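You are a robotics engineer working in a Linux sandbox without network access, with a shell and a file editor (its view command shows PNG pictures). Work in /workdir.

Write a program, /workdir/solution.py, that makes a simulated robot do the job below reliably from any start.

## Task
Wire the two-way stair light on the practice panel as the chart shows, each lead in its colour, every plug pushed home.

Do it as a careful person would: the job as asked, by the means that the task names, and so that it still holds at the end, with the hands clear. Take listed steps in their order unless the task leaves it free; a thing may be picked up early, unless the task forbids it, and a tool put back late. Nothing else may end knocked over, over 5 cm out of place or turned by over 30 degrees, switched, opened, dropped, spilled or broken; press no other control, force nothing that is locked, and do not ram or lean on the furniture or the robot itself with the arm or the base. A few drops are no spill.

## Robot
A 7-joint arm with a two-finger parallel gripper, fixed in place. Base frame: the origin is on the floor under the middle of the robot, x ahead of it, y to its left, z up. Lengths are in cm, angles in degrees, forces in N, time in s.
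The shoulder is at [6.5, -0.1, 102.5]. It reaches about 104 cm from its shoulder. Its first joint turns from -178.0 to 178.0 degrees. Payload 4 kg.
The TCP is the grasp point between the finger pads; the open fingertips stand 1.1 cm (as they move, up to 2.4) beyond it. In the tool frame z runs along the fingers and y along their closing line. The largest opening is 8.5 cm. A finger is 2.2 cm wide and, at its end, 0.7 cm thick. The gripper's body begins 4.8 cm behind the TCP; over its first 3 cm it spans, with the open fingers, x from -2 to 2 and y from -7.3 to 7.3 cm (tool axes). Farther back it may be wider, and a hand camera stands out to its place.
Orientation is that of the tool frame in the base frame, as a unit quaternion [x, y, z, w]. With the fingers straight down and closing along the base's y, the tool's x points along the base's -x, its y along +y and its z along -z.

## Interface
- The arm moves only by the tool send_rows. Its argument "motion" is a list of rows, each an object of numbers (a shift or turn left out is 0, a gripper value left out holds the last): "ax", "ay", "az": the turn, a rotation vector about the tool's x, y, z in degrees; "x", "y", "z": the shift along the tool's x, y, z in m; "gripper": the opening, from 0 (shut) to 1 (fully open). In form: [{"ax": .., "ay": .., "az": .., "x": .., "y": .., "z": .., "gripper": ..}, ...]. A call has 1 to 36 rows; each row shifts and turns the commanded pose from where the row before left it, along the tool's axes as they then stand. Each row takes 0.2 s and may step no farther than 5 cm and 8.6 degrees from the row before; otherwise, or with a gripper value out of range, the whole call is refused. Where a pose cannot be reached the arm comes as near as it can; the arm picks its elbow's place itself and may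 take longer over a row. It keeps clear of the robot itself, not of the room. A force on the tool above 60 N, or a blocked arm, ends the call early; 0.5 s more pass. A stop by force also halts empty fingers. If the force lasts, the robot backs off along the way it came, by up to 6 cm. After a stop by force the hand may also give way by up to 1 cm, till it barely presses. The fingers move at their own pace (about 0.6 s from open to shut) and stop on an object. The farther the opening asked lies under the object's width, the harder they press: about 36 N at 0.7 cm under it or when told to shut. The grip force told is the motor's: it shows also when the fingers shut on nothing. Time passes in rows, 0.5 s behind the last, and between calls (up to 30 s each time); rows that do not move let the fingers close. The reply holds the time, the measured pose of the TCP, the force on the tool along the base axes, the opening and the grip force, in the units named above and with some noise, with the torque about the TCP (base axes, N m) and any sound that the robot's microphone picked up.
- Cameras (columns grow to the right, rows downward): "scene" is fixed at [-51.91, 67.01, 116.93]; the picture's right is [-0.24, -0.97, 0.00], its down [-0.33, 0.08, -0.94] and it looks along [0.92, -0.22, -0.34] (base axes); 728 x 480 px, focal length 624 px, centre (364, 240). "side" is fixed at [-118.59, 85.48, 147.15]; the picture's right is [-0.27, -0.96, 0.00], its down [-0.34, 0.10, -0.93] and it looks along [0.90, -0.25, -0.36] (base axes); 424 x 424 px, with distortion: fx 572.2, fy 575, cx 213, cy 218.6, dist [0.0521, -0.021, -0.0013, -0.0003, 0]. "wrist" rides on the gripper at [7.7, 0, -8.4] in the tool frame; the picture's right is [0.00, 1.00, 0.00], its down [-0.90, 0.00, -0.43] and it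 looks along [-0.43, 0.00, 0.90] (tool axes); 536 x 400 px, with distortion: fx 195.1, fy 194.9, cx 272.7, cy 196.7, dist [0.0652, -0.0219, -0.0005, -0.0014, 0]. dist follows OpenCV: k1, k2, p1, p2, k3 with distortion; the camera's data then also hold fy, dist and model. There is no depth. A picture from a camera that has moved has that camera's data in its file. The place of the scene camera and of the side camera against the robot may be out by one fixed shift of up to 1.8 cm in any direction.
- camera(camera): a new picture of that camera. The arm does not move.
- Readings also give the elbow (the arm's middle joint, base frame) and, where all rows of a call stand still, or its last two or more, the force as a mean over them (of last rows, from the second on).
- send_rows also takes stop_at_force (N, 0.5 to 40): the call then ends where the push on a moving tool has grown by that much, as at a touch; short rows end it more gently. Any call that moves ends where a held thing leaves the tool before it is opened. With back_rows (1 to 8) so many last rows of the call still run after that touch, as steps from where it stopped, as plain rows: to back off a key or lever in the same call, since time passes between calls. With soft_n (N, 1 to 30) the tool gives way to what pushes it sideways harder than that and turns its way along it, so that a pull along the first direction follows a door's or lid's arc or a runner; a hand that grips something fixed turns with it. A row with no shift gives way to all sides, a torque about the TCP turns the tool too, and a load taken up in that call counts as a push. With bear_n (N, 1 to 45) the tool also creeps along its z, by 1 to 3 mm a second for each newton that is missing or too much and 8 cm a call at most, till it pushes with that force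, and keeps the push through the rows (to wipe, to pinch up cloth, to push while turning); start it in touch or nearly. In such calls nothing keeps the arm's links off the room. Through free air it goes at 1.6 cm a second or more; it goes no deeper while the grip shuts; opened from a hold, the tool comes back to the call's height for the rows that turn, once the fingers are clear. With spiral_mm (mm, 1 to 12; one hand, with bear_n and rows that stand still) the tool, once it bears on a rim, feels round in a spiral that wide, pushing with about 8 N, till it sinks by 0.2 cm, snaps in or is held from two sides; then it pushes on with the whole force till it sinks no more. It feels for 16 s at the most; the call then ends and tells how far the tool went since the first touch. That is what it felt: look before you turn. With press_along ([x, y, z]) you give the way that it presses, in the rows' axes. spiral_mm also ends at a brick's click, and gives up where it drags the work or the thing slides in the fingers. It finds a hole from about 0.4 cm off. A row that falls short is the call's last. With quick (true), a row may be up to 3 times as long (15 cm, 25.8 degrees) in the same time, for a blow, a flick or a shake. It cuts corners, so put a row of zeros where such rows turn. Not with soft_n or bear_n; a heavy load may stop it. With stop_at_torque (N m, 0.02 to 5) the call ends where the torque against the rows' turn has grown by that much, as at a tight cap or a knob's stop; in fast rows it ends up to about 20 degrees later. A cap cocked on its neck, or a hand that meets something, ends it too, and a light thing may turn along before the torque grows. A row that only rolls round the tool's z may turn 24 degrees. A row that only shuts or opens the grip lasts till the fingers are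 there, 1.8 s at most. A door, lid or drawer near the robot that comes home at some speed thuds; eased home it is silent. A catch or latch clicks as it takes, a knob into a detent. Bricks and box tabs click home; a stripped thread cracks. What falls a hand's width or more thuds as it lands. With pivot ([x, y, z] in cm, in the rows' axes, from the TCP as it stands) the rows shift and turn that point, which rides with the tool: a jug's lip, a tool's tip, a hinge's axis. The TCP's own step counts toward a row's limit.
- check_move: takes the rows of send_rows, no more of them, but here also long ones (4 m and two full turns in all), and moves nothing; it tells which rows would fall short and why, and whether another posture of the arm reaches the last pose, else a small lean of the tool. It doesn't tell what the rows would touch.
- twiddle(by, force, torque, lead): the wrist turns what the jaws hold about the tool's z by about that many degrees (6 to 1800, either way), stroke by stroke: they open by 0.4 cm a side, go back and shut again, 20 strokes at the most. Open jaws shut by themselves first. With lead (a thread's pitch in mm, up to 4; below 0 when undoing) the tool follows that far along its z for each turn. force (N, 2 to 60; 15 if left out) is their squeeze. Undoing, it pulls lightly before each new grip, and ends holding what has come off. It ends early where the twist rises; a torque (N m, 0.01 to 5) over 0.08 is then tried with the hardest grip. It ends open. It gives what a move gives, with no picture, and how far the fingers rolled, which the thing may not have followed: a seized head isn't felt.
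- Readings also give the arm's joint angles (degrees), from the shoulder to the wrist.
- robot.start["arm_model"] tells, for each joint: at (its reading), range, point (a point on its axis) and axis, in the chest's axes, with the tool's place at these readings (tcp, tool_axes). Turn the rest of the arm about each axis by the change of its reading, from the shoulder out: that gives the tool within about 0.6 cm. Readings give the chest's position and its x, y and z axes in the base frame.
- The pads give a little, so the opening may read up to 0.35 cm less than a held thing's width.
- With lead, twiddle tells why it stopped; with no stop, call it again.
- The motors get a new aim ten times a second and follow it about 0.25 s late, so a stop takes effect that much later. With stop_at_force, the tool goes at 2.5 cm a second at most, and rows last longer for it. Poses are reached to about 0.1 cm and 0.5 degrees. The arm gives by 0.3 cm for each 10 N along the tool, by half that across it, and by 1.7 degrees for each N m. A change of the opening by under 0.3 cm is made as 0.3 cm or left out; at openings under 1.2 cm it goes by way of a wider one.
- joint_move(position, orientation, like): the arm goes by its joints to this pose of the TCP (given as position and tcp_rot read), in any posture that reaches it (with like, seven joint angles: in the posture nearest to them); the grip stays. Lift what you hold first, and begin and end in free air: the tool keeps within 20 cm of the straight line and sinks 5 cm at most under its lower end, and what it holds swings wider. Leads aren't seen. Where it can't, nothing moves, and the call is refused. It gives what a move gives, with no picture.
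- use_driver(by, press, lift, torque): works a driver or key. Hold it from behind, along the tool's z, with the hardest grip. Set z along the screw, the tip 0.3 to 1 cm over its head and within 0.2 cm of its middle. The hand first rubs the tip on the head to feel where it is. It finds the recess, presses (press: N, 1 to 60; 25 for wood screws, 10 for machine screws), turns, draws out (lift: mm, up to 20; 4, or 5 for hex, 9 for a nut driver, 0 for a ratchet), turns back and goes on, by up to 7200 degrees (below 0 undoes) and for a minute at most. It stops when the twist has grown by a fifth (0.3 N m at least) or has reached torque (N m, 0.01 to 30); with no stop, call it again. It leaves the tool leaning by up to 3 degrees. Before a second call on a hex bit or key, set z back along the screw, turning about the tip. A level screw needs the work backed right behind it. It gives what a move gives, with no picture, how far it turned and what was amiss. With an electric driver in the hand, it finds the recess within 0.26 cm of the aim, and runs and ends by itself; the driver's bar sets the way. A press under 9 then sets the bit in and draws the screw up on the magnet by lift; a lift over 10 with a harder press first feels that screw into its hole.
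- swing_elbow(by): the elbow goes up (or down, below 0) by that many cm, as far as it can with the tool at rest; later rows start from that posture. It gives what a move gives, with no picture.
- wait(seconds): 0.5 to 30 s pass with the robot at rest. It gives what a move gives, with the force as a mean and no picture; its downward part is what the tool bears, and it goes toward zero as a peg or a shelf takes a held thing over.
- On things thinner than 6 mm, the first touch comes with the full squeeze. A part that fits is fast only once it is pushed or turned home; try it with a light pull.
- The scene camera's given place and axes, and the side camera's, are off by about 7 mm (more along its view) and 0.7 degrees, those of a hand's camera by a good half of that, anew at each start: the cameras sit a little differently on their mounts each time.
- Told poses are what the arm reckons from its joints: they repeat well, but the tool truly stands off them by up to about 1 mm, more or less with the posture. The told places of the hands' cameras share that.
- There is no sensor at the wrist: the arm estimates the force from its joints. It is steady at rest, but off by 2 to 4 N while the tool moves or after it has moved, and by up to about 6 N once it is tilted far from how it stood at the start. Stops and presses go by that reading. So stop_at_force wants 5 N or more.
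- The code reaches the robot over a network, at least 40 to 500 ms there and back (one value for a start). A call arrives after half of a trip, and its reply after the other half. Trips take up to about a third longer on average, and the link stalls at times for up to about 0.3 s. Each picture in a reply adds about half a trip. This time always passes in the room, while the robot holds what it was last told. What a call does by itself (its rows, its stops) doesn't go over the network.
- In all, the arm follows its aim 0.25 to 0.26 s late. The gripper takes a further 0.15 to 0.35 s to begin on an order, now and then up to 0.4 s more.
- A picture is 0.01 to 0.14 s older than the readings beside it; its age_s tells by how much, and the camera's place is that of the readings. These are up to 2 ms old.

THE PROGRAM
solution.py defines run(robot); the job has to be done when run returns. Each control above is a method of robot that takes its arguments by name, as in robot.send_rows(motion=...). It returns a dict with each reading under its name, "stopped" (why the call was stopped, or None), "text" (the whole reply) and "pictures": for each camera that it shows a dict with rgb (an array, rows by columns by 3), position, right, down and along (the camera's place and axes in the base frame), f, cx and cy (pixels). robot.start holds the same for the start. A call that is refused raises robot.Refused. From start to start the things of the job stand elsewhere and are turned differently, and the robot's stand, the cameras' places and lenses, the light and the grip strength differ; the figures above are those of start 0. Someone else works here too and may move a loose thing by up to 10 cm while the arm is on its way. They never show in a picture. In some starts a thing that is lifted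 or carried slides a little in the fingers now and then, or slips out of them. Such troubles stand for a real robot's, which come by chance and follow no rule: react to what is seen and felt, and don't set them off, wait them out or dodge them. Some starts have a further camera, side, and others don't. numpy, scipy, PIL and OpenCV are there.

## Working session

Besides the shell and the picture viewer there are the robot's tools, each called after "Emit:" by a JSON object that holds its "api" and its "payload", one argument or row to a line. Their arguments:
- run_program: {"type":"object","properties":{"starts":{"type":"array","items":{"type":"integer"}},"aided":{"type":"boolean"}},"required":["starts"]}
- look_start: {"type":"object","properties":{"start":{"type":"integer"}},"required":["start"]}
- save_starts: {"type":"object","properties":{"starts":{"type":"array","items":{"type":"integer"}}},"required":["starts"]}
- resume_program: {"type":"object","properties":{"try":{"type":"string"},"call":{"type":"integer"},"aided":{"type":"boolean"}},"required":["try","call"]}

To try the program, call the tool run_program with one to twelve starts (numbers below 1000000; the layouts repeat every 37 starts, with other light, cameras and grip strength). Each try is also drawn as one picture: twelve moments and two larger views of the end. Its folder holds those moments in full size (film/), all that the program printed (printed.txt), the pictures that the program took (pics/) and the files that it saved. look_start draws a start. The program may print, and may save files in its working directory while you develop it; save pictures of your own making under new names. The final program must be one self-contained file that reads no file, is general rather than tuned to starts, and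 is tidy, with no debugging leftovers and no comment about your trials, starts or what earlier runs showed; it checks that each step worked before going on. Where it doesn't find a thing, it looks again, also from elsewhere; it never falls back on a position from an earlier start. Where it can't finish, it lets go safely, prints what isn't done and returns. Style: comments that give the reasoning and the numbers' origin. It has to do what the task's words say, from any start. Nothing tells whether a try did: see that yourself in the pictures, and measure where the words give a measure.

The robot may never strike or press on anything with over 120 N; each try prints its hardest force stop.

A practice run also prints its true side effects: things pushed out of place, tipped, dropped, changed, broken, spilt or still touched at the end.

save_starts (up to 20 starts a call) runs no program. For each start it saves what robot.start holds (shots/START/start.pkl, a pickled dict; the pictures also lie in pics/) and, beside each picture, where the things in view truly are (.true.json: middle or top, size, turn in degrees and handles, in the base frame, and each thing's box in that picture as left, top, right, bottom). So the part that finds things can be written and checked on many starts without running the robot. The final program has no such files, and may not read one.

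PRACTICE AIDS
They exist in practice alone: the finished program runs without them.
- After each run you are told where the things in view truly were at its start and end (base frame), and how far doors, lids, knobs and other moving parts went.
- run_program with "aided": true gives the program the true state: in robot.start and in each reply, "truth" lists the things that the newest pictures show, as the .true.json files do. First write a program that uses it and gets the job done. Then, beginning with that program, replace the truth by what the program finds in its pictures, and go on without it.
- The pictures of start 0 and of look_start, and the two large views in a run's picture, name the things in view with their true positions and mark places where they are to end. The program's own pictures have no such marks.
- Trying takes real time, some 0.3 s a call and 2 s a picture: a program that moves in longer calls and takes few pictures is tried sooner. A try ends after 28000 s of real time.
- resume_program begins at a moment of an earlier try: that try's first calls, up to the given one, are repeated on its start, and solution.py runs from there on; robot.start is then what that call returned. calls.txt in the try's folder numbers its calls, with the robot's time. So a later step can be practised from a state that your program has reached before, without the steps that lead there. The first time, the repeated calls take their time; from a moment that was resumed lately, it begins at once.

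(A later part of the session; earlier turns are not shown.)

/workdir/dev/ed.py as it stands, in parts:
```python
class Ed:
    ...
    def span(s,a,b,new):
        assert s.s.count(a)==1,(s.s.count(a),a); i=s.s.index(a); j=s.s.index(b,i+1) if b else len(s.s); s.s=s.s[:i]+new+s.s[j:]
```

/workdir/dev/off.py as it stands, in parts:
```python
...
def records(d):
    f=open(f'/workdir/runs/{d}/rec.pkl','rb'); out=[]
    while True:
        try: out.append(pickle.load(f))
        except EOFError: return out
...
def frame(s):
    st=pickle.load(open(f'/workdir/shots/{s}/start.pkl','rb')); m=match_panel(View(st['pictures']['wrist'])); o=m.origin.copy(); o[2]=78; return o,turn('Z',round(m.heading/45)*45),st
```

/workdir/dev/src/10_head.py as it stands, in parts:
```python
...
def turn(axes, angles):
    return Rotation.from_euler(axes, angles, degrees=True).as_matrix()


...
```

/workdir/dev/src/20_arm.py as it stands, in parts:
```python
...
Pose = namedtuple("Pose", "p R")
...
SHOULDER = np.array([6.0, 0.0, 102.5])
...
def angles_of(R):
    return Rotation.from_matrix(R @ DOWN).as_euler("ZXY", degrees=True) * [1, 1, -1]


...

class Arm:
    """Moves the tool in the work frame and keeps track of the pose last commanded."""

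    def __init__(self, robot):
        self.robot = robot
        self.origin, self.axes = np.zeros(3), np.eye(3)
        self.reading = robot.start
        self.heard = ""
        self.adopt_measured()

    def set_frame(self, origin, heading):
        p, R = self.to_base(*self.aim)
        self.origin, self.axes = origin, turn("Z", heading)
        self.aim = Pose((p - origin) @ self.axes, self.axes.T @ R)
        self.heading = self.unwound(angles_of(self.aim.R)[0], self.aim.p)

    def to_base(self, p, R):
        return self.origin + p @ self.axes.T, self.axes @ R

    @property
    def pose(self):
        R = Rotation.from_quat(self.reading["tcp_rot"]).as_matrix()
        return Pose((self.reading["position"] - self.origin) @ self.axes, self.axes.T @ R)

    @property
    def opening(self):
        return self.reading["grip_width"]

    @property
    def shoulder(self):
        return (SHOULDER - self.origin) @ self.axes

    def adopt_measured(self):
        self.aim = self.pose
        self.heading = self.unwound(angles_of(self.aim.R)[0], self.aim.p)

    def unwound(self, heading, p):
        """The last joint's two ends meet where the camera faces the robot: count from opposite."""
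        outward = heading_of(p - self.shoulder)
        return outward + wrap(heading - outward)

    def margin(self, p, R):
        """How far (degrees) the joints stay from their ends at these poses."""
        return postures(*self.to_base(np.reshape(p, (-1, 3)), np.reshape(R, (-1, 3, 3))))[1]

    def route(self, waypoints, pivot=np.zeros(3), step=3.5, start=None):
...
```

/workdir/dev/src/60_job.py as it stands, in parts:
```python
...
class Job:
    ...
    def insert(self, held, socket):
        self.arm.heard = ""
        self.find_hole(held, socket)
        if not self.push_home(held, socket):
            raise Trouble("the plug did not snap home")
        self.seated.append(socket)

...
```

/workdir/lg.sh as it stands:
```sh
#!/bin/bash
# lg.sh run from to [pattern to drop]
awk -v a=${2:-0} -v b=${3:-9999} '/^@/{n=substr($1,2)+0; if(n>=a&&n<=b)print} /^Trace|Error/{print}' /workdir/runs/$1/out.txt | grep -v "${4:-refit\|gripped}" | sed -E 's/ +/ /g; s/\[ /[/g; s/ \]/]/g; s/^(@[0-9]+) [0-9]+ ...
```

View /workdir/v/a.png

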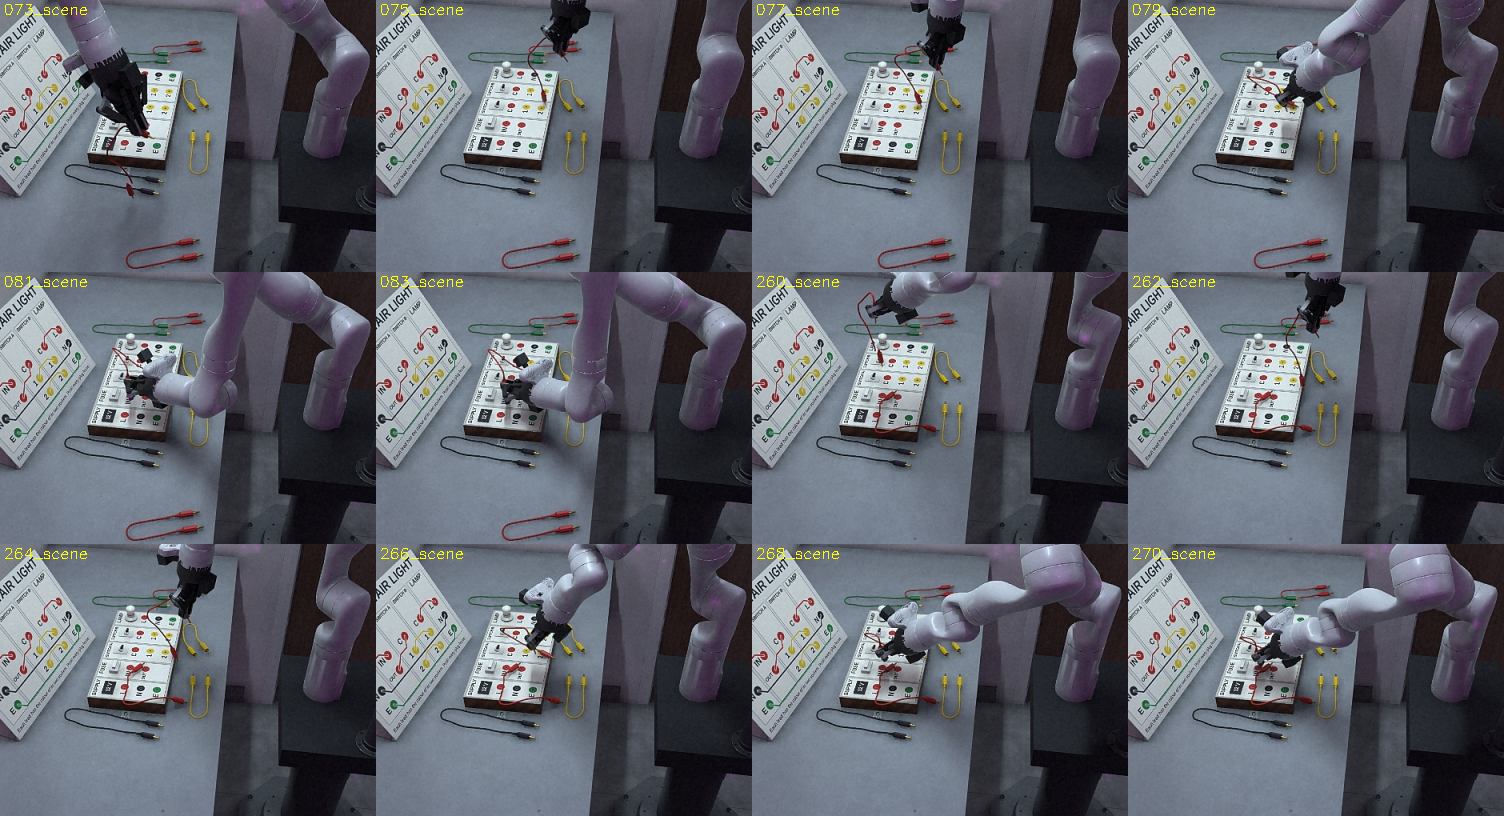

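```bash
cd /workdir; for s in 14 20; do echo == $s; W=175 ./lg.sh 010_start$s 0 470 'refit\|gripped\|pushed.*\] *$\| wp \|lowered\|spiral'; done
```

```text
== 14
@37 all [r[31.9 1.5 -3.3][-0.32 -0.95 0.01] q0.85 | r[35.6 0.2 -3.3][-0.33 -0.95 0.01] q0.86 | r[-36.1 1.2 -3.3][-0.35 -0.94 0] q0.88 | r[-32.4 -0.1 -3.3][-0.37 -0.93 0] q0.88
@49 found [fuse IN | supply L] [-32.38 -0.08 -3.32] [r[-36.1 1.2 -3.3][-0.34 -0.94 0] q0.83 | r[-32.3 0 -3.3][-0.34 -0.94 0] q0.79 | r[-36.9 -12.6 -3.3][-0.37 -0.93 0] q0.92 |
@49 plan c8.1 r[-36.1 1.2 -3.3][-0.34 -0.94 0] q0.83 a72 d0.5 m0 pick[70 0 -18] -> supply L [-16.2 2.6 4.5] [50 0 72] n7
@72 pushed 10.30 [0.11 0.06 -1.56] heard: snap
@87 found [fuse IN] [-14.8 -1.3 0] [r[-36.9 -12.7 -3.3][-0.39 -0.92 -0] q0.92 | r[-22.1 -5.6 -1.3][-0.79 -0.41 -0.45] q0.85 | r[-33.2 -14.2 -3.3][-0.39 -0.92 -0] q0.92]
@87 plan c3.9 r[-22.1 -5.6 -1.3][-0.79 -0.41 -0.45] q0.85 a64 d0.8 m0 pick[27 0 1] -> fuse IN [-8 2.5 4.8] [70 0 64] n5
@98 pushed 8.20 [0.07 0.07 -1.48] heard: snap
@121 found [switch A 1 | switch B 1] [4.7 -15.41 -3.33] [y[4.7 -11.4 -3.3][-1 0.04 0] q0.85 | y[-8.9 -10 -3.3][1 -0.07 0] q0.87 | y[4.6 -15.4 -3.3][-1 0.04 0] q0.81 | y[-9.1 -
@121 plan c9.0 y[4.6 -15.4 -3.3][-1 0.04 0] q0.81 a64 d0.5 m0 pick[-2 0 -26] -> switch A 1 [-1.9 -1.1 4.8] [30 0 64] n7
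@145 pushed 11.40 [0.18 0.06 -1.45] heard: snap
@161 found [switch B 1] [0 -5.5 0] [y[1.9 -9.9 -0.8][-0.17 -0.93 -0.31] q0.93 | y[-9.2 -13.9 -3.3][1 -0.08 0] q0.83 | y[-8.8 -9.9 -3.3][1 -0.09 0] q0.83]
@161 plan c3.4 y[1.9 -9.9 -0.8][-0.17 -0.93 -0.31] q0.93 a56 d1.1 m0 pick[79 0 -16] -> switch B 1 [7.7 -1.5 5.1] [100 0 56] n5
@174 pushed 24.40 [0.05 0.05 -1.61] heard: snap
@190 found [switch A 2 | switch B 2] [1.92 -9.92 -0.76] [y[-8.9 -9.9 -3.3][1 -0.08 0] q0.84 | y[-9.3 -13.9 -3.3][1 -0.08 0] q0.79]
@219 found [switch A 2 | switch B 2] [-8.97 -9.89 -3.33] [y[-8.8 -9.9 -3.3][1 -0.08 0] q0.83 | y[-9.1 -13.9 -3.3][1 -0.08 0] q0.82]
@219 plan c13.7 y[-9.1 -13.9 -3.3][1 -0.08 0] q0.82 a64 d0.5 m0 pick[175 0 -26] -> switch A 2 [1.6 -5.6 4.8] [140 0 64] n7
@241 pushed 10.10 [-0.04 0.1 -1.59] heard: snap
@257 found [switch B 2] [0 -9.7 0] [y[-1.3 -9.9 -1.5][-0.07 -0.84 -0.53] q0.95]
@257 plan c1.2 y[-1.3 -9.9 -1.5][-0.07 -0.84 -0.53] q0.95 a64 d1.1 m0 pick[99 20 9] -> switch B 2 [7.9 -5.6 4.8] [110 0 64] n5
@277 trouble the plug did not snap home
@295 found [switch B 2] [0 -9.7 0] [y[7.4 -4.1 1.1][0.03 0.04 -1] q0.62]
@295 plan c1.6 y[7.4 -4.1 1.1][0.03 0.04 -1] q0.62 a64 d1.1 m0 pick[124 -2 65] -> switch B 2 [8.2 -5.5 4.8] [120 0 64] n5
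@311 trouble the plug did not snap home
@327 found [switch B 2] [0 -9.7 0] [y[7.4 -4.1 1.2][0.03 -0.01 -1] q0.63]
@327 plan c1.5 y[7.4 -4.1 1.2][0.03 -0.01 -1] q0.63 a64 d1.1 m0 pick[116 -1 63] -> switch B 2 [7.9 -5.6 4.8] [110 0 64] n5
@346 trouble the plug did not snap home
@364 found [switch B 2] [0 -9.7 0] [y[7.5 -4.1 1.1][-0.01 0 -1] q0.66]
@364 plan c1.4 y[7.5 -4.1 1.1][-0.01 0 -1] q0.66 a64 d1.1 m0 pick[120 0 64] -> switch B 2 [8.2 -5.5 4.8] [120 0 64] n5
@379 trouble the plug did not snap home
@395 found [switch B 2] [0 -9.7 0] [y[7.4 -4.1 1.2][0.01 0 -1] q0.65]
@395 plan c1.4 y[7.4 -4.1 1.2][0.01 0 -1] q0.65 a64 d1.1 m0 pick[117 0 64] -> switch B 2 [7.9 -5.6 4.8] [110 0 64] n5
@414 trouble the plug did not snap home
@432 found [switch B 2] [0 -9.7 0] [y[7.5 -4.1 1.2][0 0 -1] q0.66]
@432 plan c1.4 y[7.5 -4.1 1.2][0 0 -1] q0.66 a64 d1.1 m0 pick[113 0 64] -> switch B 2 [7.9 -5.6 4.8] [110 0 64] n5
@447 trouble the plug did not snap home
@470 found [switch B 2] [0 -9.7 0] [y[7.4 -4.1 1.2][0.01 0 -1] q0.66]
@470 plan c1.4 y[7.4 -4.1 1.2][0.01 0 -1] q0.66 a64 d1.1 m0 pick[119 0 64] -> switch B 2 [8.2 -5.5 4.8] [120 0 64] n5
== 20
@41 all [r[32.7 -0.4 -3.3][0.35 -0.94 0] q0.88 | r[-39.4 -14.3 -3.3][0.15 -0.99 0] q0.88 | r[-36 -4.5 -3.3][-0.26 -0.96 0] q0.84 | r[36.4 1 -3.3][0.33 -0.94 0] q0.93 | r[-32.2
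@56 found [fuse IN | supply L] [-32.22 -5.58 -3.33] [r[-36.1 -4.6 -3.3][-0.26 -0.97 0] q0.91 | r[-39.4 -14.3 -3.3][0.17 -0.99 0] q0.94 | r[-32.2 -5.6 -3.3][-0.25 -0.97 0] q0.8
@56 plan c11.4 r[-32.2 -5.6 -3.3][-0.25 -0.97 0] q0.88 a72 d0.5 m0 pick[75 0 -18] -> supply L [-16.2 2.6 4.5] [50 0 72] n7
@84 trouble the plug did not snap home
@100 found [fuse IN | supply L] [-32.22 -5.58 -3.33] [r[-21.7 3.6 -2.2][-0.31 -0.81 -0.51] q0.87 | r[-14.7 4.3 1.2][0.01 0.03 -1] q0.75 | r[-39.4 -14.4 -3.3][0.17 -0.99 0] q0.
@115 found [fuse IN | supply L] [-14.74 4.32 1.24] [r[-21.9 3.2 -2.5][-0.33 -0.8 -0.5] q0.93 | r[-14.8 4.2 1.5][-0.01 -0.03 -1] q0.83]
@115 plan c1.0 r[-14.8 4.2 1.5][-0.01 -0.03 -1] q0.83 a64 d1.1 m0 pick[103 1 63] -> fuse IN [-7.4 2.7 4.8] [90 0 64] n7
@145 pushed 17.20 [0.07 -0.02 -1.69] heard: snap
@160 found [supply L] [-7.4 -1.3 0] [r[-6.6 -9.7 -1.1][-0.03 -0.89 -0.46] q0.97]
@160 plan c0.6 r[-6.6 -9.7 -1.1][-0.03 -0.89 -0.46] q0.97 a64 d1.1 m0 pick[88 0 1] -> supply L [-14.8 2.7 4.8] [90 0 64] n5
@174 pushed 10.80 [0.06 -0.02 -1.59] heard: snap
@193 found [switch A 1 | switch B 1] [11.83 -14.55 -3.33] [y[12.5 -10.7 -3.3][-0.98 0.2 0] q0.92 | y[-8.5 -11.5 -3.3][0.98 -0.2 0] q0.87 | y[-9.2 -15.3 -3.3][0.99 -0.16 0] q0.
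@193 plan c13.2 y[11.7 -14.6 -3.3][-0.98 0.21 0] q0.90 a72 d0.5 m0 pick[-12 0 -18] -> switch A 1 [0 -2.1 4.5] [90 0 72] n7
@217 pushed 10.20 [0.04 0.04 -1.49] heard: snap
@234 found [switch B 1] [0 -5.5 0] [y[-3.8 -2.1 1][0.04 -0.95 -0.31] q0.86 | y[-8.5 -11.5 -3.3][0.98 -0.21 0] q0.89 | y[-9.1 -15.3 -3.3][0.99 -0.16 0] q0.87]
@234 plan c4.1 y[-3.8 -2.1 1][0.04 -0.95 -0.31] q0.86 a64 d0.5 m0 pick[89 -11 -8] -> switch B 1 [7.4 -2.1 4.8] [90 0 64] n5
@251 trouble the plug did not snap home
@266 found [switch B 1] [0 -5.5 0] [y[-8.5 -11.5 -3.3][0.98 -0.21 0] q0.88 | y[7.4 0 1.2][0.02 0 -1] q0.81 | y[-9.2 -15.3 -3.3][0.99 -0.16 0] q0.86]
@266 plan c0.5 y[7.4 0 1.2][0.02 0 -1] q0.81 a64 d1.1 m0 pick[91 -1 64] -> switch B 1 [7.4 -1.5 4.8] [90 0 64] n5
@279 pushed 10.20 [0.06 0.04 -1.93] heard: snap
@294 found [switch A 2 | switch B 2] [7.38 0.03 1.2] [y[-8.5 -11.5 -3.3][0.98 -0.21 0] q0.86 | y[-9.2 -15.3 -3.3][0.99 -0.17 0] q0.84]
@311 found [switch A 2 | switch B 2] [-9.22 -15.29 -3.33] [y[-8.4 -11.5 -3.3][0.98 -0.2 0] q0.89 | y[-9 -15.3 -3.3][0.99 -0.15 0] q0.88]
@311 plan c12.8 y[-9 -15.3 -3.3][0.99 -0.15 0] q0.88 a64 d0.5 m0 pick[171 0 -26] -> switch A 2 [0.7 -6.2 4.8] [110 0 64] n7
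@337 trouble the plug did not snap home
@354 found [switch A 2 | switch B 2] [-9.22 -15.29 -3.33] [y[2.4 -9.4 -2][-0.22 -0.71 -0.67] q0.94 | y[0 -4.2 1.9][0 -0.03 -1] q0.71]
@374 found [switch A 2 | switch B 2] [0 -4.22 1.86] [y[2.7 -8.2 -0.9][0.19 0.69 0.7] q0.92 | y[0 -4.2 1.2][0.03 -0.02 -1] q0.77]
@374 plan c1.4 y[0 -4.2 1.2][0.03 -0.02 -1] q0.77 a64 d1.1 m0 pick[45 -2 64] -> switch A 2 [0 -5.7 4.8] [90 0 64] n7
@401 trouble the plug did not snap home
@417 found [switch A 2 | switch B 2] [0 -4.22 1.86] [y[-2 -10.2 -1.9][-0.04 -0.82 -0.58] q0.96 | y[-0.1 -4.3 1.2][-0.02 -0.04 -1] q0.72]
@417 plan c1.9 y[-0.1 -4.3 1.2][-0.02 -0.04 -1] q0.72 a64 d1.1 m0 pick[152 2 64] -> switch A 2 [1.3 -5 4.8] [150 0 64] n7
@445 trouble the plug did not snap home
@459 found [switch A 2 | switch B 2] [0 -4.22 1.86] [y[0.3 -11.2 -2.3][0.09 -0.83 -0.55] q0.90 | y[0 -4.2 1.2][0.01 -0.01 -1] q0.71]
@459 plan c1.9 y[0 -4.2 1.2][0.01 -0.01 -1] q0.71 a64 d1.1 m0 pick[124 0 63] -> switch A 2 [0.8 -5.5 4.8] [120 0 64] n7
@467 trouble in row 4: the held thing left the tool
```

```bash
cd /workdir/dev; cp -r src src_ctx2; cat ed.py; python - <<'E'
from ed import Ed
with Ed('20_arm.py') as e:
    s=open('src/20_arm.py').read()
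    e.span('class Arm:','    def unwound(', '''class Arm:
    """Moves the tool in the work frame. Every move is reckoned from the pose last measured."""

    def __init__(self, robot):
        self.robot = robot
        self.origin, self.axes = np.zeros(3), np.eye(3)
        self.reading = robot.start
        self.heard = ""
        self.reset_heading()

    def set_frame(self, origin, heading):
        self.origin, self.axes = origin, turn("Z", heading)
        self.reset_heading()

    def to_base(self, p, R):
        return self.origin + p @ self.axes.T, self.axes @ R

    @property
    def pose(self):
        R = Rotation.from_quat(self.reading["tcp_rot"]).as_matrix()
        return Pose((self.reading["position"] - self.origin) @ self.axes, self.axes.T @ R)

    @property
    def force(self):
        return self.reading["contact_force"] @ self.axes

    @property
    def opening(self):
        return self.reading["grip_width"]

    @property
    def shoulder(self):
        return (SHOULDER - self.origin) @ self.axes

    def reset_heading(self):
        self.heading = self.unwound(angles_of(self.pose.R)[0], self.pose.p)

''')
E
grep -n "def unwound" src/20_arm.py; python - <<'E'
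import sys; sys.path.insert(0,'/workdir/dev')
from off import *
R=records('010_start20')
for n,kw,r in R:
    if n=='camera': print(r.keys()); break
for n,kw,r in R:
    if r.get('stopped') and 'left' in r['stopped']: print(r['text'])
import collections
c=collections.Counter()
for run in ['009_start14','009_start20','009_start5','009_start9','010_start14','010_start20','010_start6']:
    for n,kw,r in records(run):
        for l in r.get('text','').splitlines():
            if 'heard' in l: c[l]+=1
        if r.get('stopped'): c[r['stopped'].split(':',1)[-1][:100]]+=1
print(c)
E
```

```text
class Ed:
    def __init__(s,f): s.f='/workdir/dev/src/'+f; s.s=open(s.f).read()
    def __enter__(s): return s
    def __exit__(s,t,*a):
        if t is None: open(s.f,'w').write(s.s)
    def rep(s,a,b):
        assert s.s.count(a)==1,(s.s.count(a),a); s.s=s.s.replace(a,b)
    def span(s,a,b,new):
        assert s.s.count(a)==1,(s.s.count(a),a); i=s.s.index(a); j=s.s.index(b,i+1) if b else len(s.s); s.s=s.s[:i]+new+s.s[j:]
98:    def unwound(self, heading, p):
dict_keys(['stopped', 'text', 'taken', 'pictures'])
t: 815.2
position: [58.88, 28.89, 91.13]
tcp_rot: [0.657, 0.544, 0.404, -0.33]
contact_force: [2.3, -0.6, 2.2]
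moment: [-0.23, 0.47, 0.0]
grip_width: 1.23
grip_force: 43.6
joint angles: [-35.8, 76.9, -76.8, 99.0, 27.1, 21.4, 58.8]
elbow: [38.49, -24.7, 112.6]
joints allow a turn about the tool's z of: [310.0, -150.0]
chest position: [-0.03, 0.0, 102.48]
chest axes: [[1.0, 0.0, 0.0001], [0.0, 1.0, 0.0], [-0.0001, 0.0, 1.0]]
stopped in row 4: the held thing left the tool; the commanded pose is now the measured one
t: 1119.8
position: [58.37, 29.08, 83.49]
tcp_rot: [0.744, 0.404, 0.465, -0.257]
contact_force: [0.7, -1.1, 0.8]
moment: [-0.08, 0.44, -0.02]
grip_width: 1.32
grip_force: 43.7
joint angles: [-32.6, 81.6, -67.0, 118.0, -6.2, -24.5, 87.5]
elbow: [40.5, -23.2, 109.2]
joints allow a turn about the tool's z of: [340.0, -240.0]
chest position: [-0.02, 0.0, 102.48]
chest axes: [[1.0, 0.0, 0.0], [0.0, 1.0, 0.0], [0.0, 0.0, 1.0]]
heard: pop
stopped in row 2: the held thing left the tool; the commanded pose is now the measured one
Counter({' it sank and bears again, or is held from two sides; the commanded pose is now the measured one': 49, 'heard: snap': 40, " the force on the tool changed by as much as was asked; the commanded pose now lies on the row's lin": 15, ' the arm was blocked (forearm on something outside); the commanded pose is now the measured one': 8, 'heard: pop': 4, ' the held thing left the tool; the commanded pose is now the measured one': 3, ' the arm was blocked; the commanded pose is now the measured one': 2, 'heard: thud': 2, ' the force on the tool passed its limit at 60 N (the readings are from after the stop); the commande': 1, ' the force on the tool passed its limit at 66 N (the readings are from after the stop); the commande': 1, " the arm was blocked (arm near the robot's body); the commanded pose is now the measured one": 1, ' the arm was blocked (hand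 on something outside); the commanded pose is now the measured one': 1})
```

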